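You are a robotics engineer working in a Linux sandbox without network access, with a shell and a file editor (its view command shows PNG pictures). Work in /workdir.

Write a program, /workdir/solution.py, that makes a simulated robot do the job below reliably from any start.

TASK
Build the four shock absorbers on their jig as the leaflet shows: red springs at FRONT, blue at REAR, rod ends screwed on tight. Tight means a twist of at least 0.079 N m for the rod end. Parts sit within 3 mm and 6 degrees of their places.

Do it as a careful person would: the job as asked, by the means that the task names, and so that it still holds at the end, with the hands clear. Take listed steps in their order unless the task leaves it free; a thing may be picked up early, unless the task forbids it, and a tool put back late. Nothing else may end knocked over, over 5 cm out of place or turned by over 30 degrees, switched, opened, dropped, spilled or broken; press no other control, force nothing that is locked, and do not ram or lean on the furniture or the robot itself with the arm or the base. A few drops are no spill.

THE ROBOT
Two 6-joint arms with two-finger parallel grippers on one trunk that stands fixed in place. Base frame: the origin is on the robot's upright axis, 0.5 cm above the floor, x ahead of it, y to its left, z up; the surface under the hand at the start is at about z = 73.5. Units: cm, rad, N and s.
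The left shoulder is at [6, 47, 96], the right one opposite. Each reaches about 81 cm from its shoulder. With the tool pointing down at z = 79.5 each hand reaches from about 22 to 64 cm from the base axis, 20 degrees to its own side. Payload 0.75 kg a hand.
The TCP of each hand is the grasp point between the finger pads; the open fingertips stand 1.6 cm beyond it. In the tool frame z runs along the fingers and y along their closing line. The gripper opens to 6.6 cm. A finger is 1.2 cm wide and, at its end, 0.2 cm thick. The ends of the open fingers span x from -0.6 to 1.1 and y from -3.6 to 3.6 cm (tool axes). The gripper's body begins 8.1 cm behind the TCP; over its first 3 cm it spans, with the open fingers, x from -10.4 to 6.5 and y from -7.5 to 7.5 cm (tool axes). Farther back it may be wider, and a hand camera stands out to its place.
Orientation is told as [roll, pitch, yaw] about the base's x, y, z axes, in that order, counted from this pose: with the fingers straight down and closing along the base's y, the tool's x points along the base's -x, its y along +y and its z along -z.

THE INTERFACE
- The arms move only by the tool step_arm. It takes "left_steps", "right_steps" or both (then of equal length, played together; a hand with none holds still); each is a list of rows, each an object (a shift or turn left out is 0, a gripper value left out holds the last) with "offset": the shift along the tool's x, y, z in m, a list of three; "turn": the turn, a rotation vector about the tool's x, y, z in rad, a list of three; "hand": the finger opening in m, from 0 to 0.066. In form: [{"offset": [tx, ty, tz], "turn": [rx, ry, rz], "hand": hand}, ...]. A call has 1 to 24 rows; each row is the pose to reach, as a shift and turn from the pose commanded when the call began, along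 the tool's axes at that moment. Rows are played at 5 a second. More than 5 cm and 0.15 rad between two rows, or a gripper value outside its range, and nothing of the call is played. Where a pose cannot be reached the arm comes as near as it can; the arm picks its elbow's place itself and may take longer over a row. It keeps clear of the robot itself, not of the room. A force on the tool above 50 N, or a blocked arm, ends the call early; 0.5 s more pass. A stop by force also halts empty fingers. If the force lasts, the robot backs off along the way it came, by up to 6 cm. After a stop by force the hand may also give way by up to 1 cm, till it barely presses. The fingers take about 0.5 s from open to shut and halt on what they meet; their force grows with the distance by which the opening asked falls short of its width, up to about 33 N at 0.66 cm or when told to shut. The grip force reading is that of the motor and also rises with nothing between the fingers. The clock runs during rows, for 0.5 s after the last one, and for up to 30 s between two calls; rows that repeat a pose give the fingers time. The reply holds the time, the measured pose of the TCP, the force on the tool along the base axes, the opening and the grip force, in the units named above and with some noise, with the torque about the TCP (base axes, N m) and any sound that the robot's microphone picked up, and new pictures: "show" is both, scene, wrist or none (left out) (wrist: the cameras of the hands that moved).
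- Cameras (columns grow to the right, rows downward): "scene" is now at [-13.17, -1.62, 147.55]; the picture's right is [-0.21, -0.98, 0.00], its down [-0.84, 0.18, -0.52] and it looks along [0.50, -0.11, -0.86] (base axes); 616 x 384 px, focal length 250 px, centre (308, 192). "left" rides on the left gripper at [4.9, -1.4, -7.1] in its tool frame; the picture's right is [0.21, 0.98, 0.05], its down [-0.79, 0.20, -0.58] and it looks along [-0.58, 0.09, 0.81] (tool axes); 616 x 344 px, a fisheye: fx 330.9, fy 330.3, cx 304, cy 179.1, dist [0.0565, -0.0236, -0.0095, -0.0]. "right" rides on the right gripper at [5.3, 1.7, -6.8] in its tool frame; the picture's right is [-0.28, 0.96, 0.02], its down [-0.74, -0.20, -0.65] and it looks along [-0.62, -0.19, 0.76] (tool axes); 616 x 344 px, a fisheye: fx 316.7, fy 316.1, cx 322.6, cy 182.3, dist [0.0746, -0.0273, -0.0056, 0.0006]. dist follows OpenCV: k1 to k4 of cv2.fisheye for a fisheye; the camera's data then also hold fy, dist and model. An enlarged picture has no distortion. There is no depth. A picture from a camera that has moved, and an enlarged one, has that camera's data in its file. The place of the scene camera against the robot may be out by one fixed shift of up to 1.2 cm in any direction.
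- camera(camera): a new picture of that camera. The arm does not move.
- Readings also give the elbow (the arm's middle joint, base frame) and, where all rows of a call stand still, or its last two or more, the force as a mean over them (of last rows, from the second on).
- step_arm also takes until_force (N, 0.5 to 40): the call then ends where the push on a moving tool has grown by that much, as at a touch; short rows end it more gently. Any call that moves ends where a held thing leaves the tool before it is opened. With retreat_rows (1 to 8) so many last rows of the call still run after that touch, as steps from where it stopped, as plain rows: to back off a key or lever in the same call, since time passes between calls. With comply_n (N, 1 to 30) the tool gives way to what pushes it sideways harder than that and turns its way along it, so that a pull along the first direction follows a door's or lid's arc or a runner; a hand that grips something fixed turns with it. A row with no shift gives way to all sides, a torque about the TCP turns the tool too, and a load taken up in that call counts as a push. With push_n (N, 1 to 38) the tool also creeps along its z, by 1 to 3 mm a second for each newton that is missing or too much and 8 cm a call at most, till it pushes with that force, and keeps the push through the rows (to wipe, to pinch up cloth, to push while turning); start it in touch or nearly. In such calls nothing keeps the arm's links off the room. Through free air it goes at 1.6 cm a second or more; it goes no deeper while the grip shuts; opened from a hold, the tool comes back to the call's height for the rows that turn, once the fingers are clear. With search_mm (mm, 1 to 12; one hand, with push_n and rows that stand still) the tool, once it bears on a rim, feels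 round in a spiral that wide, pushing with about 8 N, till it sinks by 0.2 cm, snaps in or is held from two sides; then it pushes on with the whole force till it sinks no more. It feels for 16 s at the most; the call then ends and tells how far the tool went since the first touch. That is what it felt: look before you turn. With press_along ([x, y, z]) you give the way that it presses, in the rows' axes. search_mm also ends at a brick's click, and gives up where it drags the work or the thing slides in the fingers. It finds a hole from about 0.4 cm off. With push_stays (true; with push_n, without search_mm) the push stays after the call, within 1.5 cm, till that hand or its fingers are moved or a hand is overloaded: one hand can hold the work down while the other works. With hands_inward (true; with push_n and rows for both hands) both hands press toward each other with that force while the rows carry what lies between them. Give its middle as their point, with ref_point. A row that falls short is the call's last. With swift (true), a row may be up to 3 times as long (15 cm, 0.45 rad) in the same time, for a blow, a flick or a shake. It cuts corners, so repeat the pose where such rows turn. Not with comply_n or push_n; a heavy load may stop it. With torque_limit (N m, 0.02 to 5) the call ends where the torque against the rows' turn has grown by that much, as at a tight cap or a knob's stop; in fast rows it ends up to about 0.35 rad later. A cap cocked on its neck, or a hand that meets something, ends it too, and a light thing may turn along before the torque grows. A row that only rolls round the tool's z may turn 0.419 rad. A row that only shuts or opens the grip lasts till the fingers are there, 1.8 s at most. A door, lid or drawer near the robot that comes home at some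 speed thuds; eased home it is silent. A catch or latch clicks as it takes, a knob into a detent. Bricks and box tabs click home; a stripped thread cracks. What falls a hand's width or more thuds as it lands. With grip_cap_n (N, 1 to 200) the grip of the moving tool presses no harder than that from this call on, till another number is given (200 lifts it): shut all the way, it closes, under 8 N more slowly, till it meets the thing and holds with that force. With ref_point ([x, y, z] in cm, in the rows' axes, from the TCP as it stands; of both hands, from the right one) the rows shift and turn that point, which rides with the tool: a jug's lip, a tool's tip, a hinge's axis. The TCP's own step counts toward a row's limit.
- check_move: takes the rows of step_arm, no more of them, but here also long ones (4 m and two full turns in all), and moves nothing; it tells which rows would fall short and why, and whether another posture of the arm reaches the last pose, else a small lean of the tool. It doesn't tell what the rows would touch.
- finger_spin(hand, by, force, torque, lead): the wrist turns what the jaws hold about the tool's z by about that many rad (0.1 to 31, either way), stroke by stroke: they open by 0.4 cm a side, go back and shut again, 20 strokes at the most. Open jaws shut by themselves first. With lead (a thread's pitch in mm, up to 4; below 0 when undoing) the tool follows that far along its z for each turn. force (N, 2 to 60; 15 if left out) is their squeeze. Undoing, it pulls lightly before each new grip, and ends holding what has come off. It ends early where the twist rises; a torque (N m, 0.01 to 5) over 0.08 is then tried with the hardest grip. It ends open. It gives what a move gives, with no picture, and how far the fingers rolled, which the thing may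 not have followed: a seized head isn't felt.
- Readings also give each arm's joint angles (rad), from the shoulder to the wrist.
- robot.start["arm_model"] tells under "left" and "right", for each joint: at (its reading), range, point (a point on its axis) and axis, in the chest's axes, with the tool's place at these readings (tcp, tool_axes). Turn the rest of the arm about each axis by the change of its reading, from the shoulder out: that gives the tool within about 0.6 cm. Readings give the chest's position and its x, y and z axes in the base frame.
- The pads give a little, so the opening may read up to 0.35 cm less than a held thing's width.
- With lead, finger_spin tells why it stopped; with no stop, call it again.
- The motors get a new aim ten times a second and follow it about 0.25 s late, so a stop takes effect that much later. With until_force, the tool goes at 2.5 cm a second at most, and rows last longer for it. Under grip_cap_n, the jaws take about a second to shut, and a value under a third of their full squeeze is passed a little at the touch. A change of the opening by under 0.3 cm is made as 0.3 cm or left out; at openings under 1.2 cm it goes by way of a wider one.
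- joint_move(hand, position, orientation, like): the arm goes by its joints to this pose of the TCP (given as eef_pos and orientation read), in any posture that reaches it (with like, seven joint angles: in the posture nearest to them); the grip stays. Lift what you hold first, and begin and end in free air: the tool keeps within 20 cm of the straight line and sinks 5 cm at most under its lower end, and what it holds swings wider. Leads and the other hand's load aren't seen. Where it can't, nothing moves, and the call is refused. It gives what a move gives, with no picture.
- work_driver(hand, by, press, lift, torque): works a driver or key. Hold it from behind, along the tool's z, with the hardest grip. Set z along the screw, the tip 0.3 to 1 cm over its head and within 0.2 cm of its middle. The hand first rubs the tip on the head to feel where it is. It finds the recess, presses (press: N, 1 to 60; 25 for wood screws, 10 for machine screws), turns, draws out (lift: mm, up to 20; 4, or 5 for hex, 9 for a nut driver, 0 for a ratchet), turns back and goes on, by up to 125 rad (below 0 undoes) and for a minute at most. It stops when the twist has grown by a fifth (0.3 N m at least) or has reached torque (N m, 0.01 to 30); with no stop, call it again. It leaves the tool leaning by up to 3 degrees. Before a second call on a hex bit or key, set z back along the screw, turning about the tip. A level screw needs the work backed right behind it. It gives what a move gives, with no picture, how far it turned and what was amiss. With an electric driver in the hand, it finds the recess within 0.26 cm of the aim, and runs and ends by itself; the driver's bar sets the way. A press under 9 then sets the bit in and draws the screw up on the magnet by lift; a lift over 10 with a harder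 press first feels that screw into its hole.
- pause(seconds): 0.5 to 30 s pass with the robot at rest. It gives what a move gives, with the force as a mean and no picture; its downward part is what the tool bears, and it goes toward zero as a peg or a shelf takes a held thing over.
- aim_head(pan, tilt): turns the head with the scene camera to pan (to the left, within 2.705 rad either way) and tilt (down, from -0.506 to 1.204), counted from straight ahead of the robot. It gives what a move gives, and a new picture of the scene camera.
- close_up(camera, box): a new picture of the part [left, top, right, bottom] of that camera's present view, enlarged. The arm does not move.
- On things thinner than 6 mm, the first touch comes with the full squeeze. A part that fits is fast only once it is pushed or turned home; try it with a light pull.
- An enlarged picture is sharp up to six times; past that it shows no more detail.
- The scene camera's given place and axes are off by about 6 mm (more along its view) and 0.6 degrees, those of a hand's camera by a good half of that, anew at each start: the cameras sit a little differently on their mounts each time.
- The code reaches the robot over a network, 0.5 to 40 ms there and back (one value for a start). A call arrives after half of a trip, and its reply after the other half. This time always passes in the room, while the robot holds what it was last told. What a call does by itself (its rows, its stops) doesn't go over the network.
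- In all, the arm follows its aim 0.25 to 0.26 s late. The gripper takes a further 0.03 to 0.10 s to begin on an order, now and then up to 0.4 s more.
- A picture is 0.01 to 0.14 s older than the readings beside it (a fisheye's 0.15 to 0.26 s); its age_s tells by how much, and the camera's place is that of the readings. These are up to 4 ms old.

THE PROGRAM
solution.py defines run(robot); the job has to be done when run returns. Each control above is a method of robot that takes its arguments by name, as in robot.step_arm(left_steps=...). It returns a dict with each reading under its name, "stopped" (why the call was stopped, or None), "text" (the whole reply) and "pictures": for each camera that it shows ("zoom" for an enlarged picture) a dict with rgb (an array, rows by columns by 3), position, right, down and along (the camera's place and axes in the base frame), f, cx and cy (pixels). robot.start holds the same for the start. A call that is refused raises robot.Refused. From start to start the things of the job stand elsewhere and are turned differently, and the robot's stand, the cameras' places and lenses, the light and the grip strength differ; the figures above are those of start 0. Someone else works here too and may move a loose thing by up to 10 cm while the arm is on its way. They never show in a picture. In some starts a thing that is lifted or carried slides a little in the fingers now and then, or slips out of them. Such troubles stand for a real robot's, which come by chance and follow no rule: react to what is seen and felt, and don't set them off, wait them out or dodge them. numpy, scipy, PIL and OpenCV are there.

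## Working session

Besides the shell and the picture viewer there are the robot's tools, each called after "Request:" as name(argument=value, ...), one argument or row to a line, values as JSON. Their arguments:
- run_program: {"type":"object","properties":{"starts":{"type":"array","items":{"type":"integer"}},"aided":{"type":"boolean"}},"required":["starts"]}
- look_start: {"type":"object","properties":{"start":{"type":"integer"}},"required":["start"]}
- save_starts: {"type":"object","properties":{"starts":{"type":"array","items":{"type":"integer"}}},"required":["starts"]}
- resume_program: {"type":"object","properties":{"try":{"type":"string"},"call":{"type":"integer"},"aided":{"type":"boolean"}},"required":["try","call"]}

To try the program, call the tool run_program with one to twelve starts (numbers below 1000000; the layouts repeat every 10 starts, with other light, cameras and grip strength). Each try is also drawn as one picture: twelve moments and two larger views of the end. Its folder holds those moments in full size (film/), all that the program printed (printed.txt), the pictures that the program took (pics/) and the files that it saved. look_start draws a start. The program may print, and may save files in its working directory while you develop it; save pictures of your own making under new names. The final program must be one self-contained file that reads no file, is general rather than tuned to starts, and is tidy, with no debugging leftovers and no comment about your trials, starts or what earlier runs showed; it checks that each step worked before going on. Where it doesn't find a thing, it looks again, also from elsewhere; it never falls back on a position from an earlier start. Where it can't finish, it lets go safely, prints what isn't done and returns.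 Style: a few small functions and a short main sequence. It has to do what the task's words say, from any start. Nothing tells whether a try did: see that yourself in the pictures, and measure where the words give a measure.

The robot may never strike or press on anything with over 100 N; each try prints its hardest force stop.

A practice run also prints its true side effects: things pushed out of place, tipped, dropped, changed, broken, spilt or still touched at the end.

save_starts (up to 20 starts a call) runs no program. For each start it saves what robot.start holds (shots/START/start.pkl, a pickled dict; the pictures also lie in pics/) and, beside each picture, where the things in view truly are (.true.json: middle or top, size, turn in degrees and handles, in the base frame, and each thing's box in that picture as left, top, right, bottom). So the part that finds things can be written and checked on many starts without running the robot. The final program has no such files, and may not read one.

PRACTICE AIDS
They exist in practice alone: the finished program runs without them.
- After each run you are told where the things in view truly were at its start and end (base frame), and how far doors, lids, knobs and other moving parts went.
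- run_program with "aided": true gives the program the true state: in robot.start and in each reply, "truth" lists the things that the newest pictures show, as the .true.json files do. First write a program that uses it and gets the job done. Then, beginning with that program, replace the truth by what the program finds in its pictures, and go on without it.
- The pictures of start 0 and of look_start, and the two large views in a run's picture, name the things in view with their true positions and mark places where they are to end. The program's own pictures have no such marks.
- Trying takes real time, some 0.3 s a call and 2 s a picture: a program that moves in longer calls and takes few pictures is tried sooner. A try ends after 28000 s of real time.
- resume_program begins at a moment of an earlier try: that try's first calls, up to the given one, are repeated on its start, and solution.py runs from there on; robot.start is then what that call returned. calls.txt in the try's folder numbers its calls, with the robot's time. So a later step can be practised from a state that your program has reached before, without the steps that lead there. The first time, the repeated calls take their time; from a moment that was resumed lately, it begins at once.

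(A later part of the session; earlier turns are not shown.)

```bash
cd /workdir; wc -l src/*.py; cat src/10_geometry.py src/20_shapes.py src/30_vision.py
```

```text
   105 src/10_geometry.py
   186 src/20_shapes.py
   168 src/30_vision.py
   238 src/40_arm.py
   117 src/50_calibration.py
   172 src/55_survey.py
   130 src/60_bench.py
   129 src/70_grasps.py
   305 src/75_handling.py
   334 src/78_fitting.py
   268 src/80_job.py
  2152 total
"""Builds four shock absorbers on their jig with two soft arms, guided by the cameras.

Lengths are in cm, angles in rad, poses are 4 x 4 matrices in the base frame.
"""
import itertools

import cv2
import numpy as np
from numpy.linalg import inv, norm
from scipy.ndimage import binary_erosion, binary_fill_holes
from scipy.optimize import least_squares
from scipy.spatial.distance import cdist
from scipy.spatial.transform import Rotation


class Setback(Exception):
    """A step did not work."""


# ---------------------------------------------------------------- geometry

UP = np.array([0.0, 0.0, 1.0])
AZIMUTHS = np.arange(24) * np.pi / 12
FINGERS_DOWN = np.diag([-1.0, 1.0, -1.0])


def pose(position=(0, 0, 0), rotation=None):
    result = np.eye(4)
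    result[:3, 3] = position
    if rotation is not None:
        result[:3, :3] = rotation
    return result


def rot(vector):
    return cv2.Rodrigues(np.asarray(vector, float))[0]


def rotvec(matrix):
    return Rotation.from_matrix(matrix[:3, :3]).as_rotvec()


def rot_y(angle):
    return rot([0, angle, 0])


def rot_z(angle):
    return rot([0, 0, angle])


def unit(vectors):
    return vectors / (norm(vectors, axis=-1, keepdims=True) + 1e-12)


def wrap(angle, period=2 * np.pi):
    return (angle + period / 2) % period - period / 2


def heading(vector):
    return np.arctan2(vector[1], vector[0])


def tilt(frame):
    return np.arccos(np.clip(frame[2, 2], -1, 1))


def swing(start, end):
    """The least turn that takes one direction into the other."""
    axis = np.cross(start, end)
    return unit(axis) * np.arctan2(norm(axis), np.dot(start, end))


def apply(frame, points):
    return np.asarray(points, float) @ frame[:3, :3].T + frame[:3, 3]


def moved(frame, shift=(0, 0, 0), turn=(0, 0, 0), about=None):
    """The frame turned about a point (its origin by default) and shifted, along the base axes."""
    about = frame[:3, 3] if about is None else about
    rotation = rot(turn)
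    return pose(about - rotation @ about + shift, rotation) @ frame


def raised(frame, height):
    return pose(height * UP) @ frame


def grid(*axes):
    return np.stack(np.meshgrid(*axes, indexing="ij"), -1).reshape(-1, len(axes))


def span(half, step):
    count = int(np.ceil(half / step))
    return np.arange(-count, count + 1) * step


def placed(frame, balls):
    """Balls are rows of a centre and a radius."""
    return np.c_[apply(frame, balls[:, :3]), balls[:, 3]]


def gap(balls, others):
    return (cdist(balls[:, :3], others[:, :3]) - balls[:, 3:] - others[:, 3]).min(initial=np.inf)


# ---------------------------------------------------------------- shapes
# An edge sample is a point, a tangent and the signed radius by which the edge is rounded.

def line(start, end, count, radius=0.0):
    start, end = np.array(start, float), np.array(end, float)
    points = np.linspace(start, end, count + 2)[1:-1]
    return np.vstack([np.c_[points, np.tile([*unit(end - start), side], (count, 1))]
                      for side in {radius, -radius}])


def circle(radius, height):
    angles = np.linspace(0, 2 * np.pi, int(12 + 26 * radius), endpoint=False)
    cos, sin, zero = np.cos(angles), np.sin(angles), 0 * angles
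    return np.c_[radius * cos, radius * sin, zero + height, -sin, cos, zero, zero]


def cylinder(radius, low, high):
    sides = line(low * UP, high * UP, int(2 + 5 * (high - low)), radius)
    return np.vstack([circle(radius, low), circle(radius, high), sides])


def rectangle(xs, ys, height):
    corners = np.array([(xs[i], ys[j], height) for i, j in ((0, 0), (1, 0), (1, 1), (0, 1), (0, 0))])
    return np.vstack([line(a, b, int(1.5 * norm(b - a)) + 3) for a, b in zip(corners, corners[1:])])


def block_edges(half, centre, radius=0.0):
    corners = grid(*[[radius - h, h - radius] for h in half]) + centre
    return np.vstack([line(a, b, int(1.5 * norm(b - a)) + 4, radius)
                      for a, b in itertools.combinations(corners, 2) if np.count_nonzero(a != b) == 1])


def block(half, centre, radius=0.0):
    """Inside test of a rounded block."""
    core = np.array(half) - radius - 0.01
    return lambda p: norm(np.maximum(np.abs(p - centre) - core, 0), axis=-1) <= radius


def tube(radius, low, high, bore=-1.0):
    """Inside test of a tube on the z axis."""
    def inside(p):
        distance = np.hypot(p[..., 0], p[..., 1])
        return (distance > bore + 0.02) & (distance < radius - 0.02) & (p[..., 2] > low) & (p[..., 2] < high)
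    return inside


def row_of_balls(start, end, count):
    return np.linspace(start, end, count)


class Shape:
    """Edges to look for, solids that hide edges, and balls to keep clear of."""

    def __init__(self, name, edges, solids, balls):
        self.name, self.edges, self.solids, self.balls = name, np.vstack(edges), solids, np.vstack(balls)
        self.height = self.edges[:, 2].max()


class Thing:
    """A shape at a pose and scale."""

    def __init__(self, shape, frame, scale):
        self.shape, self.pose, self.scale = shape, frame, scale

    def at(self, frame):
        return Thing(self.shape, frame, self.scale)

    def shifted(self, shift):
        return self.at(pose(shift) @ self.pose)

    def seen_as(self, shape, frame):
        """Another shape that has this pose within the thing's shape."""
        return Thing(shape, self.pose @ pose(frame[:3, 3] * self.scale, frame[:3, :3]), self.scale)

    def point(self, height):
        return apply(self.pose, height * self.scale * UP)

    @property
    def middle(self):
        return self.point(self.shape.height / 2)

    @property
    def balls(self):
        return placed(self.pose, self.shape.balls * self.scale)

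    def contains(self, points):
        local = apply(inv(self.pose), points) / self.scale
        return np.any([inside(local) for inside in self.shape.solids], axis=0)


def obstacle(balls):
    return Thing(Shape("obstacle", [np.zeros(7)], [], [np.reshape(balls, (-1, 4))]), pose(), 1.0)


def fingers_shape(width):
    """The fingertips in the tool frame, with balls round the whole hand."""
    edges, balls = [], [row_of_balls((x, -6, -10, 2.5), (x, 6, -10, 2.5), 5) for x in (-1.5, 1.5)]
    balls += [row_of_balls((0, 0, -14, 4.5), (0, 0, -20, 4.5), 3), (-8, -1.5, -13, 3.6), (-8, 1.5, -13, 3.6)]
    for side in (1, -1):
        tip, back, window = ((np.array(points) + (0, width / 2, 0)) * (1, side, 1) for points in (
            [(-0.156, -0.01, 1.6), (0.85, -0.01, 1.6), (0.85, 0.16, 1.6), (-0.156, 0.16, 1.6)],
            [(-1.2, 0.281, -1.4), (1.435, 0.281, -1.4), (1.45, 1.44, -1.4), (-1.3, 1.44, -1.4)],
            [(0.24, 0.164, -0.19), (-0.185, 0.281, -1.4), (0.47, 0.281, -1.4)]))
        edges += [line(a, b, 20) for a, b in zip(tip, back)] + [line(tip[0], tip[1], 14), line(tip[1], tip[2], 3)]
        edges += [line(window[0], corner, 10) for corner in window[1:]]
        for depth in (0.1, 0.45, 0.9, 1.5, 2.3, 3.3, 4.6, 6.2, 8.0):
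            radius, flare = min(0.09 + 0.17 * depth, 1.2), min(depth, 6.2)
            y = side * (width / 2 + 0.07 * flare + radius)
            balls.append(row_of_balls((radius - 0.2 - 0.4 * flare, y, 1.6 - depth, radius),
                                      (0.88 + 0.28 * flare - radius, y, 1.6 - depth, radius), 3))

    def inside(p):
        x, y, depth = p[..., 0], np.abs(p[..., 1]) - width / 2, 1.6 - p[..., 2]
        return ((depth > 0) & (depth < 7) & (y > 0.02 + 0.097 * depth) & (y < 0.13 + 0.427 * depth)
                & (x > -0.13 - 0.348 * depth) & (x < 0.82 + 0.195 * depth))
    return Shape("fingers", edges, [inside], balls)


def reframed(name, shape, frame):
    """The same shape, set into other axes."""
    edges = np.c_[apply(frame, shape.edges[:, :3]), shape.edges[:, 3:6] @ frame[:3, :3].T, shape.edges[:, 6]]
    return Shape(name, [edges], [Thing(shape, frame, 1.0).contains], [placed(frame, shape.balls)])


def spring_shape(name):
    ends = [(0, 0.545), (5.305, 5.85)]
    edges = [circle(radius, height) for radius in (1.25, 1.095) for height in np.ravel(ends)]
    edges += [line(low * UP, high * UP, 4, 1.29) for low, high in ends]
    return Shape(name, edges, [tube(1.25, *end, 1.095) for end in ends],
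                 [row_of_balls((0, 0, 0.8, 1.45), (0, 0, 5, 1.45), 4)])


def eye_edges(block_size, ring_height, ring_depth):
    """Edges of a flat eye with a metal ring on each face."""
    rings = [circle(radius, side * ring_depth) for radius in (0.346, 0.346, 0.142) for side in (1, -1)]
    return block_edges(*block_size), np.vstack(rings)[:, [0, 2, 1, 3, 5, 4, 6]] + np.eye(7)[2] * ring_height


PLATE_THICKNESS, SOCKET_HEIGHT = 0.58, 1.3
PLATE = ((4.2, 14.99, PLATE_THICKNESS / 2), (-0.04, 0, -PLATE_THICKNESS / 2))
SOCKET_PLACES = np.array([(0, y, 0) for y in (10.5, 3.5, -3.5, -10.5)])
SOCKET_BLOCKS = [((1.15, 1.45, SOCKET_HEIGHT / 2), place + SOCKET_HEIGHT / 2 * UP) for place in SOCKET_PLACES]
SOCKET = Shape("socket", [block_edges(SOCKET_BLOCKS[0][0], SOCKET_HEIGHT / 2 * UP)], [tube(1, 0, 1)], [(0, 0, 0.3, 1.9)])
JIG = Shape("jig",
            [block_edges(*PLATE), rectangle((-3.59, -2), (1.8, 12.2), 0), rectangle((-3.59, -2), (-12.2, -1.8), 0),
             *[block_edges(*socket) for socket in SOCKET_BLOCKS],
             *[rectangle((-0.42, 0.42), (y - 0.75, y + 0.75), 1.14) for _, y, _ in SOCKET_PLACES]],
            [block(*PLATE), *[block(half - 0.08 * UP, centre - 0.08 * UP) for half, centre in SOCKET_BLOCKS]],
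            [*[(*edge[:3], 0.45) for edge in rectangle((-3.9, 3.9), (-14.7, 14.7), -0.3)],
             *[(0, y, 0.3, 1.9) for _, y, _ in SOCKET_PLACES]])

STRIP_HEIGHT, STAND_FLOOR = 0.97, 0.62
BOARD = ((9.12, 2.47, STRIP_HEIGHT / 2), STRIP_HEIGHT / 2 * UP)
PEG_PLACES = np.array([(x, 0, STRIP_HEIGHT) for x in (-6.92, -2.31, 2.31, 6.92)])
STRIP = Shape("peg strip", [block_edges(*BOARD), *[line(peg, peg + 0.5 * UP, 4, 0.17) for peg in PEG_PLACES]],
              [block(*BOARD)],
              [*[(*edge[:3], 0.45) for edge in rectangle((-8.7, 8.7), (-2.05, 2.05), 0.3)],
               *[(*peg + 0.3 * UP, 0.2) for peg in PEG_PLACES]])

COLLAR = Shape("collar", [cylinder(1.43, 0, 0.9), circle(1.075, 0.9), circle(1.015, 0.84), circle(1.015, 0.06)],
               [tube(1.43, 0, 0.9, 1.06)], [(0, 0, 0.1, 1.5)])
CUP_STEPS = [(1.07, 0, 0.35), (1.4, 0.35, 0.85), (0.7, 0.85, 1.15)]
CUP = Shape("cup", [*[cylinder(*step) for step in CUP_STEPS], circle(0.233, 1.15)],
            [tube(*step) for step in CUP_STEPS], [(0, 0, 0.1, 1.5)])
RED_SPRING, BLUE_SPRING = spring_shape("red spring"), spring_shape("blue spring")

ROD_HEAD, DAMPER_EYE = ((0.688, 0.352, 0.697), 1.705 * UP, 0.245), ((0.684, 0.372, 0.8), 0.8 * UP, 0.18)
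ROD_END = Shape("rod end", [cylinder(0.542, 0, 1.015), circle(0.3, 0), *eye_edges(ROD_HEAD, 1.71, 0.378)],
                [tube(0.542, 0, 1.015), block(*ROD_HEAD), block((0.4, 0.408, 0.4), 1.71 * UP)],
                [(0, 0, 0.55, 0.7), (0, 0, 1.75, 0.8)])
FLAT = 1.71  # the tilt of a rod end that lies on a face
ON_ITS_FACE = pose((0, 1.19, 0.68), rot([FLAT, 0, 0]))
LYING_ROD_END = reframed("lying rod end", ROD_END, ON_ITS_FACE)

DAMPER_STEPS = [(1.3, 1.19, 2.14), (1, 2.19, 6.81), (0.595, 7, 7.3), (0.187, 7.4, 9.8), (0.187, 9.8, 10.52)]
DAMPER = Shape("damper",
               [*[cylinder(*step) for step in DAMPER_STEPS], circle(0.815, 7), circle(0.5, 7.4), circle(0.1, 10.6),
                *eye_edges(DAMPER_EYE, 0.585, 0.433)],
               [*[tube(*step) for step in DAMPER_STEPS], tube(1.25, 2, 2.18), tube(0.815, 6, 7), tube(0.5, 7, 7.4),
                block(*DAMPER_EYE)],
               [(0, 0, 0.7, 0.8), row_of_balls((0, 0, 1.8, 1.3), (0, 0, 6.3, 1.1), 5),
                row_of_balls((0, 0, 7.5, 0.3), (0, 0, 10.4, 0.3), 6)])
ROD = Shape("damper's rod", [DAMPER.edges[DAMPER.edges[:, 2] > 5.5]], DAMPER.solids, DAMPER.balls)
EYE = Shape("eye", [cylinder(*DAMPER_STEPS[0]), *eye_edges(DAMPER_EYE, 0.585, 0.433)], DAMPER.solids, DAMPER.balls)




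# ---------------------------------------------------------------- pictures

RAY_STEPS = np.r_[np.geomspace(0.06, 1.5, 14), np.arange(1.8, 12, 0.4)]
# Shares of an outline that meet edges in a picture.
FAINTLY, FAIRLY, CLEARLY = 0.3, 0.4, 0.55


def best_first(pairs):
    return sorted(pairs, key=lambda pair: -pair[1])


def camera_pose(picture):
    axes = np.c_[picture["right"], picture["down"], picture["along"]]
    return pose(picture["position"], Rotation.from_matrix(axes).as_matrix())


def box_round(pixel, size, picture):
    """A box of that size round the pixel, pushed inside the picture."""
    half = np.array(size) / 2
    centre = np.clip(pixel, half, np.array(picture["rgb"].shape[1::-1]) - half)
    return np.r_[centre - half, centre + half].tolist()


class View:
    """An enlarged picture and the pose of its camera."""

    def __init__(self, picture, camera):
        self.camera = camera
        self.focal, self.centre = picture["f"], np.array([picture["cx"], picture["cy"]])
        self.rgb = picture["rgb"]
        self.size = np.array(self.rgb.shape[1::-1])
        self.image = cv2.GaussianBlur(20 * np.sqrt(self.rgb.astype(np.float32) + 10), (0, 0), 0.9)
        self.noise = max(np.median(norm(self.image[::3, 2:] - self.image[::3, :-2], axis=2)), 0.8)
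        self.maps = {}

    def project(self, points):
        local = (points - self.camera[:3, 3]) @ self.camera[:3, :3]
        return local[..., :2] / np.maximum(local[..., 2:], 0.01) * self.focal + self.centre

    def shows(self, pixels):
        return np.all((pixels > 3) & (pixels < self.size - 4), axis=-1)

    def on_level(self, pixels, height):
        """The points at that height which these pixels show."""
        rays = np.c_[(np.atleast_2d(pixels) - self.centre) / self.focal, np.ones(np.size(pixels) // 2)]
        rays = rays @ self.camera[:3, :3].T
        return self.camera[:3, 3] + rays * (height - self.camera[2, 3]) / rays[:, 2:]

    def hidden(self, points, things):
        rays = points[:, None] + RAY_STEPS[:, None] * unit(self.camera[:3, 3] - points)[:, None]
        return np.any([thing.contains(rays).any(1) for thing in things], axis=0)

    def outline(self, thing, others=()):
        """Points and tangents of the thing's edges that no solid hides."""
        edges = thing.shape.edges
        points = apply(thing.pose, edges[:, :3] * thing.scale)
        tangents, radius = edges[:, 3:6] @ thing.pose[:3, :3].T, edges[:, 6:] * thing.scale
        toward = self.camera[:3, 3] - points
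        toward -= tangents * np.sum(toward * tangents, 1, keepdims=True)
        ratio = np.clip(radius / norm(toward, axis=1, keepdims=True), -1, 1)
        points += radius * (np.cross(tangents, unit(toward)) * np.sqrt(1 - ratio ** 2) + unit(toward) * ratio)
        keep = (np.abs(ratio[:, 0]) < 1) & ~self.hidden(points, [thing, *others])
        return points[keep], tangents[keep]

    def normals(self, points, tangents):
        along = unit(self.project(points + 0.01 * tangents) - self.project(points))
        return along[:, ::-1] * [-1, 1]

    def edge_maps(self, slack):
        """For eight directions, how surely an edge lies within some pixels."""
        if slack not in self.maps:
            dx, dy = (cv2.Sobel(self.image, -1, *order) / (4 * self.noise) for order in ((1, 0), (0, 1)))
            xx, yy, xy = (np.einsum("ijk,ijk->ij", a, b) for a, b in ((dx, dx), (dy, dy), (dx, dy)))
            strength, direction = (xx + yy) / (xx + yy + 16), np.arctan2(2 * xy, xx - yy)
            disc = cv2.getStructuringElement(cv2.MORPH_ELLIPSE, (2 * slack + 1,) * 2)
            maps = [strength * np.maximum(2 * np.cos(direction - k * np.pi / 4) - 1, 0) for k in range(8)]
            maps = np.array([cv2.GaussianBlur(cv2.dilate(m, disc), (0, 0), 0.7 * slack) for m in maps])
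            self.maps[slack] = np.pad(maps - 0.5 * maps.mean(0), ((0, 0), (1, 1), (1, 1)))
        return self.maps[slack]

    def scan(self, thing, shifts, slack, others=(), samples=120):
        """How well the thing's outline, as far as it is in view, meets the picture's edges at each of the shifts."""
        points, tangents = self.outline(thing, others)
        shown = np.flatnonzero(self.shows(self.project(points)))
        if len(shown) < 12:
            return -1e-6 * norm(shifts, axis=1)
        chosen = shown[np.linspace(0, len(shown) - 1, min(samples, len(shown))).astype(int)]
        bins = np.round(heading(self.normals(points[chosen], tangents[chosen]).T) * 8 / np.pi).astype(int) % 8
        points, shifts = apply(inv(self.camera), points[chosen]), shifts @ self.camera[:3, :3]
        maps, scores = self.edge_maps(slack), []
        for some in np.array_split(shifts.astype(np.float32), len(shifts) // 500 + 1):
            *across, depth = some.T[:, :, None] + points.T.astype(np.float32)[:, None]
            u, v = (np.clip(x / depth * float(self.focal) + float(centre + 1.5), 0, int(size) + 1).astype(int)
                    for x, centre, size in zip(across, self.centre, self.size))
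            scores.append(maps[bins, v, u].mean(1))
        return np.concatenate(scores)

    def best_shift(self, thing, shifts, *options):
        """The thing at the best of the shifts, and its score."""
        scores = self.scan(thing, shifts, *options)
        return thing.shifted(shifts[scores.argmax()]), scores.max()

    def crossings(self, pixels, normals, reach):
        """Offsets and weights of the picture's edges along the normals."""
        steps = np.arange(-reach - 2, reach + 3)
        lines = (pixels[:, None] + steps[:, None] * normals[:, None]).astype(np.float32)
        colours = cv2.remap(self.image, lines, None, cv2.INTER_LINEAR, borderMode=cv2.BORDER_REPLICATE)
        slope = norm(colours[:, 2:] - colours[:, :-2], axis=2) / self.noise
        before, peak, after = slope[:, :-2], slope[:, 1:-1], slope[:, 2:]
        offsets = steps[2:-2] + np.clip(0.5 * (before - after) / np.minimum(before - 2 * peak + after, -1e-6), -1, 1)
        return offsets, (peak > before) * (peak >= after) * peak ** 4 / (peak ** 4 + 3.5 ** 4)

    def fit(self, thing, others=(), reach=6.0, sigma=(1, 1, 1, 0.1, 0.1, 0.1), centre=None):
        """The thing moved so that its outline lies on the picture's edges, and the share that does.

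        sigma tells how far it may be shifted and turned, reach how many pixels it may be off."""
        centre = thing.pose[:3, 3] if centre is None else centre
        prior, change, fitted = np.diag(1 / np.square(sigma)), np.zeros(6), thing
        for width in np.geomspace(reach, 0.8, 2 + int(np.log2(reach))):
            points, tangents = self.outline(fitted, others)
            inside = self.shows(self.project(points))
            if inside.sum() < 12:
                return thing, 0.0
            points, normals = points[inside], self.normals(points[inside], tangents[inside])
            pixels = self.project(points)
            offsets, strength = self.crossings(pixels, normals, int(3 * width) + 1)
            slope = np.array([np.sum((self.project(points + 1e-3 * axis) - pixels) * normals, 1)
                              for axis in np.eye(3)]).T / 1e-3
            jacobian, step = np.c_[slope, np.cross(points - centre - change[:3], slope)], np.zeros(6)
            for _ in range(12):
                match = strength * np.exp(-0.5 * ((offsets - (jacobian @ step)[:, None]) / width) ** 2)
                weights = match / (match.sum(1, keepdims=True) + 0.3) / width ** 2
                step = np.linalg.solve(jacobian.T * weights.sum(1) @ jacobian + prior,
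                                       jacobian.T @ np.sum(weights * offsets, 1) - prior @ change)
            change += step
            fitted = thing.at(moved(thing.pose, change[:3], change[3:], centre))
        return fitted, match.max(1).sum() / max(len(points), 25)

    def sweep(self, thing, radius, layer=0.0):
        """Shifts across the line of sight to the thing, and how many pixels they lie apart."""
        ray = thing.middle - self.camera[:3, 3]
        pixel = norm(ray) / self.focal
        slack = int(np.clip(radius / pixel / 15, 2, 5))
        across = span(radius, slack * pixel)
        return grid([layer], across, across) @ np.linalg.svd(ray[None])[2], slack

    def offset(self, things, radius, others=()):
        """The shift at which the things, moved together, best meet the picture's edges."""
        shifts, slack = self.sweep(things[0], radius)
        return shifts[sum(self.scan(thing, shifts, slack, [*things, *others]) for thing in things).argmax()]

    def find(self, thing, radius, others=(), depth=0.0, **options):
        """As fit, for a thing that may be so far off across the line of sight and along it."""
        fits = []
        for layer in span(depth, 0.03 * norm(thing.middle - self.camera[:3, 3])):
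            shifts, slack = self.sweep(thing, radius, layer)
            fits.append(self.fit(self.best_shift(thing, shifts, slack, others)[0], others, 2 * slack, **options))
        return best_first(fits)[0]

    def seek(self, thing, radius, others=(), **options):
        """As find, but where the thing does not show clearly it searches farther."""
        near = self.find(thing, radius, others, **options)
        far = near if near[1] > CLEARLY else self.find(thing, 3 * radius, others, radius, **options)
        return far if far[1] > max(near[1], FAIRLY) + 0.1 else near
```

```bash
cd /workdir; cat src/40_arm.py src/50_calibration.py
```

```text
# ---------------------------------------------------------------- arms
# Postures count six joints so that the tool's axes are Rz Ry Ry Rz Ry Rz, with straight links.

JOINTS = [0, 1, 3, 4, 5, 6]
LEEWAY = np.array([0.15, 0.025, 0.15, 0.15, 0.15, 0.15])
STRAIGHTEST_ELBOW = 0.2
OPEN_WIDE, SHUT = 6.6, 0.1


class Arm:
    """An arm with its hand camera. Poses are true ones: the readings corrected by the calibration."""

    def __init__(self, robot, side):
        self.robot, self.side = robot, side
        model, self.lens = robot.start["arm_model"][side], robot.start["pictures"][side]
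        shoulder, elbow, wrist = np.array(model["point"])[[1, 3, 5]]
        self.shoulder = shoulder + robot.start["chest position"]
        self.links = [norm(elbow - shoulder), norm(wrist - elbow), norm(model["tcp"] - wrist)]
        self.outward = np.sign(shoulder[1])
        self.signs = np.array([-self.outward, 1, 1, -self.outward, 1, -self.outward])
        self.zeros = np.array([0, 0.196, -0.196, 0, 0, 0])
        self.low, self.high = np.array(model["range"])[JOINTS].T + self.zeros + np.outer([0.4, -0.4], LEEWAY)
        self.low[2] = STRAIGHTEST_ELBOW
        self.offsets, self.shift, self.trim = np.zeros(6), np.zeros(3), np.zeros((2, 6))
        self.note(robot.start)
        self.mount = inv(self.tool) @ camera_pose(self.lens)
        self.aim, self.load, self.squeezing = None, None, False

    def note(self, reply):
        """Takes over the readings of a reply."""
        self.reply, self.width = reply, reply[self.side + "_width"]
        angles = np.array(reply[self.side + "_joint angles"])[JOINTS] * self.signs + self.zeros
        axes = Rotation.from_euler("xyz", reply[self.side + "_orientation"]).as_matrix() @ FINGERS_DOWN
        finer = self.solutions(pose(reply[self.side + "_eef_pos"] + self.shift, axes))
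        self.reading = next((q for q in finer if norm(q - angles) < 0.02), angles)

    @property
    def posture(self):
        return self.reading + self.offsets

    @property
    def tool(self):
        return self.forward(self.posture)

    @property
    def fingers(self):
        return Thing(fingers_shape(self.width), self.tool, 1.0)

    @property
    def held(self):
        return self.load.at(self.tool @ self.load.pose)

    @property
    def camera(self):
        return self.tool @ self.mount

    @property
    def twist(self):
        return self.reply[self.side + "_ft_torque"][2]

    def hold(self, part):
        """Notes where the part in the fingers is."""
        self.load = part.at(inv(self.tool) @ part.pose)

    def elbow(self, q):
        return self.shoulder + self.shift + self.links[0] * rot_z(q[0]) @ rot_y(q[1]) @ UP

    def forward(self, q):
        forearm = rot_z(q[0]) @ rot_y(q[1] + q[2])
        axes = forearm @ rot_z(q[3]) @ rot_y(q[4]) @ rot_z(q[5])
        return pose(self.elbow(q) + self.links[1] * forearm[:, 2] + self.links[2] * axes[:, 2], axes)

    def solutions(self, tool):
        upper, lower, hand = self.links
        wrist = tool[:3, 3] - hand * tool[:3, 2] - self.shoulder - self.shift
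        cosine = (wrist @ wrist - upper ** 2 - lower ** 2) / (2 * upper * lower)
        if abs(cosine) > 1:
            return []
        waist, bend = heading(wrist), np.arccos(cosine)
        lift = np.arctan2(norm(wrist[:2]), wrist[2]) - np.arctan2(lower * np.sin(bend), upper + lower * cosine)
        rest = rot_y(-lift - bend) @ rot_z(-waist) @ tool[:3, :3]
        return [np.array([waist, lift, bend, heading(flip * rest[:, 2]), flip * tilt(rest),
                          np.arctan2(flip * rest[2, 1], -flip * rest[2, 0])]) for flip in (1, -1)]

    def inverse(self, tool, near=None):
        """The posture that reaches the pose, or None. With near, it continues that posture."""
        postures = [q for q in self.solutions(tool)
                    if np.all(q - self.offsets > self.low) and np.all(q - self.offsets < self.high)]
        if near is None:
            return min(postures, key=lambda q: abs(q[3]), default=None)
        return next((q for q in postures if np.abs(q - near).max() < 1.4), None)

    def limited(self, q):
        return np.clip(q, self.low + self.offsets, self.high + self.offsets)

    def balls(self, q, hand):
        """Balls round the forearm, the camera and the hand."""
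        tool = self.forward(q)
        forearm = row_of_balls((*self.elbow(q), 5), (*apply(tool, -self.links[2] * UP), 4), 8)
        return np.vstack([placed(tool, np.vstack([hand, (*apply(self.mount, -0.6 * UP), 1.5)])), forearm])

    def body(self, q, width):
        """The arm as an obstacle."""
        return obstacle(self.balls(q, fingers_shape(width).balls))

    def command(self, q, directions):
        """The motor angles at which the soft joints come to rest in the posture, coming in these directions."""
        hand = self.forward(q)[:3, 2]
        forearm, weight = rot_z(q[0]) @ rot_y(q[1] + q[2]), np.cross(UP, hand)
        lever = np.sin(q[1]) + 0.6 * np.sin(q[1] + q[2]) + 0.15 * hand @ rot_z(q[0])[:, 0]
        sag = [0, 4.5 + 17 * lever, 6, 11 * weight @ forearm[:, 2], 3 * weight @ forearm @ rot_z(q[3])[:, 1], 0]
        friction = np.array([2.0, 10 + 8.5 * abs(lever), 6.5, 2.3, 3, 2.2])
        trim = np.where(directions > 0, *self.trim) * np.abs(directions)
        return q - self.offsets + (directions * friction - sag) / 1000 + trim

    def jump(self, goal):
        """Goes straight through joint space, in legs so short that the robot takes no detour."""
        start = self.posture
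        points = np.array([self.forward(q)[:3, 3] for q in np.linspace(start, goal, 9)])
        bulge = norm(points - np.linspace(points[0], points[-1], 9), axis=1).max()
        dip = points[[0, -1], 2].min() - points[:, 2].min()
        for q in np.linspace(start, goal, 2 + int(np.sqrt(max(bulge / 16, dip / 3))))[1:]:
            self.move_joints(q)

    def move_joints(self, q, halvings=4):
        angles = self.command(q, np.clip((q - self.posture) / 0.02, -1, 1))
        aim = self.forward(angles)
        try:
            self.note(self.robot.joint_move(
                hand=self.side, position=(aim[:3, 3] - self.shift).tolist(),
                orientation=Rotation.from_matrix(aim[:3, :3] @ FINGERS_DOWN).as_euler("xyz").tolist(),
                like=np.insert((angles - self.zeros) * self.signs, 2, 0).tolist()))
        except self.robot.Refused as refusal:
            if halvings < 2: print("refused", self.side, self.posture, q, refusal)  # dev
            if not halvings:
                raise Setback(f"the {self.side} arm was refused: {refusal}") from None
            for leg in ((self.posture + q) / 2, q):
                self.move_joints(leg, halvings - 1)
        else:
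            self.finish(aim)

    def finish(self, aim):
        """The commanded pose is known only after a call that ran through."""
        self.aim = None if self.reply["stopped"] or "out of reach" in self.reply["text"] else aim
        if self.reply["stopped"]:
            raise Setback(f"the {self.side} arm was stopped: {self.reply['stopped']}")

    def play(self, rows, aim, **options):
        try:
            self.note(self.robot.step_arm(**{self.side + "_steps": rows}, **options))
        except self.robot.Refused as refusal:
            self.aim = None
            raise Setback(f"the {self.side} arm was refused: {refusal}") from None
        self.finish(aim)

    def follow(self, tools, free=True):
        """Plays a path of up to 20 poses. In free air, the miss at its end trims the friction model."""
        if self.aim is None:
            self.jump(self.posture)
        path = [self.posture]
        for tool in tools:
            path.append(self.inverse(tool, path[-1]))
            if path[-1] is None:
                raise Setback(f"the {self.side} arm cannot reach that far")
        steps = np.diff(path, axis=0)
        directions = np.sign(steps) * (np.abs(steps) * len(steps) > 0.001)
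        aims = [self.forward(self.command(q, d)) for q, d in zip(path, [*directions, directions[-1]])]
        rows = [inv(self.aim) @ aim for aim in aims + aims[-1:]]
        rows = [{"offset": (row[:3, 3] / 100).tolist(), "turn": rotvec(row).tolist()} for row in rows]
        swift = any(norm(rotvec(b @ inv(a))) > 0.14 for a, b in zip([self.aim, *aims], aims))
        self.play(rows, aims[-1], swift=swift)
        if free:
            miss = np.clip(path[-1] - self.posture, -0.008, 0.008) * [0.4, 0.6, 0.4, 0.1, 0.2, 0.1]
            self.trim = np.clip(self.trim + miss * [directions[-1] > 0, directions[-1] < 0], -0.012, 0.012)

    def slide(self, goal, step=1.0, free=True):
        """Goes along a straight line."""
        start = self.tool
        shift, turn = goal[:3, 3] - start[:3, 3], rotvec(goal @ inv(start))
        count = int(np.clip(max(norm(shift) / step, norm(turn) / 0.06) + 1.5, 1, 20))
        shares = np.sin(np.arange(1, count + 1) / count * np.pi / 2)
        self.follow([moved(start, share * shift, share * turn) for share in shares], free)

    def settle(self, goal, tolerance=0.12, tries=4):
        for _ in range(tries):
            self.slide(goal)
            if norm((goal - self.tool)[:3, 3]) < tolerance:
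                break

    def rest(self):
        self.note(self.robot.pause(seconds=0.5))

    def grip(self, width, **options):
        self.squeezing = width == 0
        self.play([{"hand": width / 100}] * 2, self.aim, **options)

    def open(self, width):
        if abs(self.width - width) > 0.3:
            self.grip(width)

    def look(self, point, radius):
        """An enlarged picture of the hand camera that shows so much round the point."""
        local = apply(inv(self.camera), point)
        angle = np.arctan2(norm(local[:2]), local[2])
        pixel = (self.lens["cx"], self.lens["cy"]) + self.lens["f"] * angle * unit(local[:2])
        size = np.clip(2 * self.lens["f"] * np.arctan(radius / norm(local)), 104, 336)
        reply = self.robot.close_up(camera=self.side, box=box_round(pixel, (size, size), self.lens))
        return View(reply["pictures"]["zoom"], self.camera)


class Head:
    """The scene camera, turned toward the table."""

    def __init__(self, robot, pan):
        self.robot = robot
        self.lens = robot.aim_head(pan=pan, tilt=0.85)["pictures"]["scene"]
        self.whole = View(self.lens, camera_pose(self.lens))

    def look(self, point, zoom=6.0):
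        box = box_round(self.whole.project(point), self.whole.size / zoom, self.lens)
        return View(self.robot.close_up(camera="scene", box=box)["pictures"]["zoom"], self.whole.camera)

    def panorama(self, points):
        """One sharp picture that shows all the points, put together from enlarged ones."""
        width, height = self.whole.size
        pixels = self.whole.project(points)
        cells = np.unique(pixels[self.whole.shows(pixels)] * 6 // self.whole.size, axis=0).astype(int)
        rgb = cv2.resize(self.lens["rgb"], None, fx=6, fy=6)
        for column, row in cells:
            box = np.array([column * width, row * height, (column + 1) * width, (row + 1) * height])
            tile = self.robot.close_up(camera="scene", box=(box / 6).tolist())["pictures"]["zoom"]
            place = rgb[box[1]:box[3], box[0]:box[2]]
            place[:] = np.clip(tile["rgb"] * np.median((place + 1.0) / (tile["rgb"] + 1.0), axis=(0, 1)), 0, 255)
        (left, top), (right, bottom) = cells.min(0) * self.whole.size, (cells.max(0) + 1) * self.whole.size
        return View({"rgb": rgb[top:bottom, left:right], "f": tile["f"], "cx": tile["cx"] + box[0] - left,
                     "cy": tile["cy"] + box[1] - top}, self.whole.camera)


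# ---------------------------------------------------------------- calibration

ROUGH_TABLE = 74.0
WORK_AREA = grid(np.arange(24, 78, 3), np.arange(-68, 50, 3), [ROUGH_TABLE, ROUGH_TABLE + 6])
SIGHT_ANGLE = 0.4
# How far the six joints, the shoulder's place and the hand camera's axes are apt to be off.
ERROR_SIZES = [0.02, 0.007, 0.007, 0.1, 0.1, 0.1] + [1.0] * 3 + [0.006] * 3


def leaning(azimuth, lean):
    """Tool axes with the camera on the side of the azimuth and the hand leaning over to that side."""
    return rot_z(azimuth + np.pi) @ rot_y(-lean) @ FINGERS_DOWN


def viewpoint(arm, point, azimuth, elevation, distance):
    """The tool pose from which the hand camera sees the point past the fingertips."""
    axes = leaning(azimuth, np.pi / 2 - elevation - SIGHT_ANGLE)
    return pose(point + distance * rot_z(azimuth) @ rot_y(-elevation)[:, 0] - axes @ arm.mount[:3, 3], axes)


def parked(arm):
    return arm.inverse(pose(arm.shoulder + (17, 20 * arm.outward, 8), leaning(np.pi + 0.85 * arm.outward, 0)))


def calibrate_mount(arm):
    """Shifts the hand camera to where it sees its own fingers."""
    view = arm.look(arm.fingers.point(0.5), 6)
    fingers, share = view.find(arm.fingers, 0.9, depth=0.7, sigma=(1, 1, 1, 0.002, 0.002, 0.002))
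    return share, inv(fingers.pose) @ view.camera


def tints(view):
    """At half size, the logarithms of red, green and blue against those of the table round about."""
    small = cv2.pyrDown(view.rgb)
    table = cv2.medianBlur(np.pad(small[::8, ::8], ((20, 20), (20, 20), (0, 0)), "reflect"), 41)[20:-20, 20:-20]
    return np.moveaxis(np.log((small + 2.0) / (cv2.resize(table, small.shape[1::-1]) + 2.0)), 2, 0)


def closed(mask, size):
    return cv2.morphologyEx(mask.astype(np.uint8), cv2.MORPH_CLOSE, np.ones((size, size)))


def find_jig(view):
    """The jig, from the pair of a red and a blue label that its outline fits best."""
    (red, green, blue), level, labels, found = tints(view), ROUGH_TABLE + PLATE_THICKNESS, [], []
    for mask in red - green > 0.28, (blue - red > 0.75) & (blue > -0.5):
        _, _, stats, middles = cv2.connectedComponentsWithStats(closed(mask, 11))
        areas = stats[:, cv2.CC_STAT_AREA]
        labels.append(view.on_level(2 * middles[(areas > 80) & (areas < 1800)], level))
    for front, rear in itertools.product(*labels):
        if 7 < norm(front - rear) < 21:
            axes = rot_z(heading(front - rear) - np.pi / 2)
            jig = Thing(JIG, pose((front + rear) / 2 + 2.8 * axes[:, 0], axes), 1.0)
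            found.append(view.find(jig, 3.5, depth=9, sigma=(3, 3, 3, 0.004, 0.004, 0.1)))
    jig, share = max(found, key=lambda fit: fit[1], default=(None, 0))
    if share < 0.5:
        raise Setback("the jig is not in view")
    place, eye = view.on_level(view.project(jig.point(0)), level)[0], view.camera[:3, 3]
    return Thing(JIG, pose(place, jig.pose[:3, :3]), norm(place - eye) / norm(jig.point(0) - eye))


def sight_jig(arm, jig):
    """Postures of the arm, each with the pose of its camera against the jig."""
    mounts, sightings = [calibrate_mount(arm)], []
    for turn, elevation, distance in ((0.1, 0.75, 42), (0.9, 0.7, 44), (0.5, 0.9, 36), (-0.4, 0.8, 40),
                                      (1.5, 0.95, 35), (0.5, 0.55, 38), (1.1, 0.95, 33), (-0.15, 0.9, 37),
                                      (1.4, 0.7, 44), (0.45, 0.7, 46), (1.0, 0.9, 38), (0.2, 0.9, 40)):
        posture = arm.inverse(viewpoint(arm, jig.middle, np.pi - turn * arm.outward, elevation, distance))
        if posture is None or len(sightings) == 6:
            continue
        arm.jump(posture)
        arm.rest()
        if len(mounts) < 3:
            mounts.append(calibrate_mount(arm))
            arm.mount = max(mounts, key=lambda fit: fit[0])[1]
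        view = arm.look(jig.middle, 20)
        rolls = np.outer(span(0.1, 0.05), unit(jig.middle - view.camera[:3, 3]))
        seen, share = max((view.find(jig.at(moved(jig.pose, turn=roll)), 8, [arm.fingers], 3, sigma=[5] * 6)
                           for roll in rolls), key=lambda fit: fit[1])
        seen, share = view.fit(seen, [arm.fingers], sigma=[5] * 6)
        if share > 0.55:
            sightings.append((arm.reading, inv(seen.pose) @ view.camera))
    arm.jump(parked(arm))
    if len(sightings) < 3:
        raise Setback(f"the {arm.side} camera does not find the jig")
    return sightings


def calibrate(arms, head, rough):
    """Finds the joints' offsets and the cameras' true poses, and returns the true jig."""
    sightings = [sight_jig(arm, rough) for arm in arms]
    mounts = [arm.mount for arm in arms]

    def jig_of(x):
        return Thing(JIG, pose(rough.pose[:3, 3] + x[:3], rot_z(heading(rough.pose[:, 0]) + x[3])),
                     rough.scale * (1 + x[4]))

    def misses(x):
        result = [x[5:] / np.tile(ERROR_SIZES, 2)]
        for arm, mount, seen, errors in zip(arms, mounts, sightings, x[5:].reshape(2, -1)):
            arm.offsets, arm.shift, arm.mount = errors[:6], errors[6:9], moved(mount, turn=errors[9:], about=UP)
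            for reading, camera in seen:
                camera = jig_of(x).pose @ pose(camera[:3, 3] * (1 + x[4]), camera[:3, :3])
                miss = inv(arm.forward(reading + arm.offsets)) @ camera @ inv(arm.mount)
                result += [(apply(miss, 15 * UP) - 15 * UP) / 0.07, rotvec(miss) / 0.003]
        return np.concatenate(result)

    solution = least_squares(misses, np.zeros(29), x_scale="jac", loss="soft_l1", f_scale=5, max_nfev=15).x
    solution = least_squares(misses, solution, x_scale="jac", loss="cauchy", f_scale=2, max_nfev=15).x
    if np.median(np.abs(misses(solution))) > 2:
        raise Setback("the hand cameras disagree about the jig")
    jig, camera = jig_of(solution), inv(rough.pose) @ head.whole.camera
    head.whole.camera[:] = jig.pose @ pose(camera[:3, 3] * jig.scale / rough.scale, camera[:3, :3])
    print("jig", jig.pose[:3, 3], round(jig.scale, 3), [len(s) for s in sightings], np.abs(misses(solution)).mean().round(2))  # dev
    return jig
```

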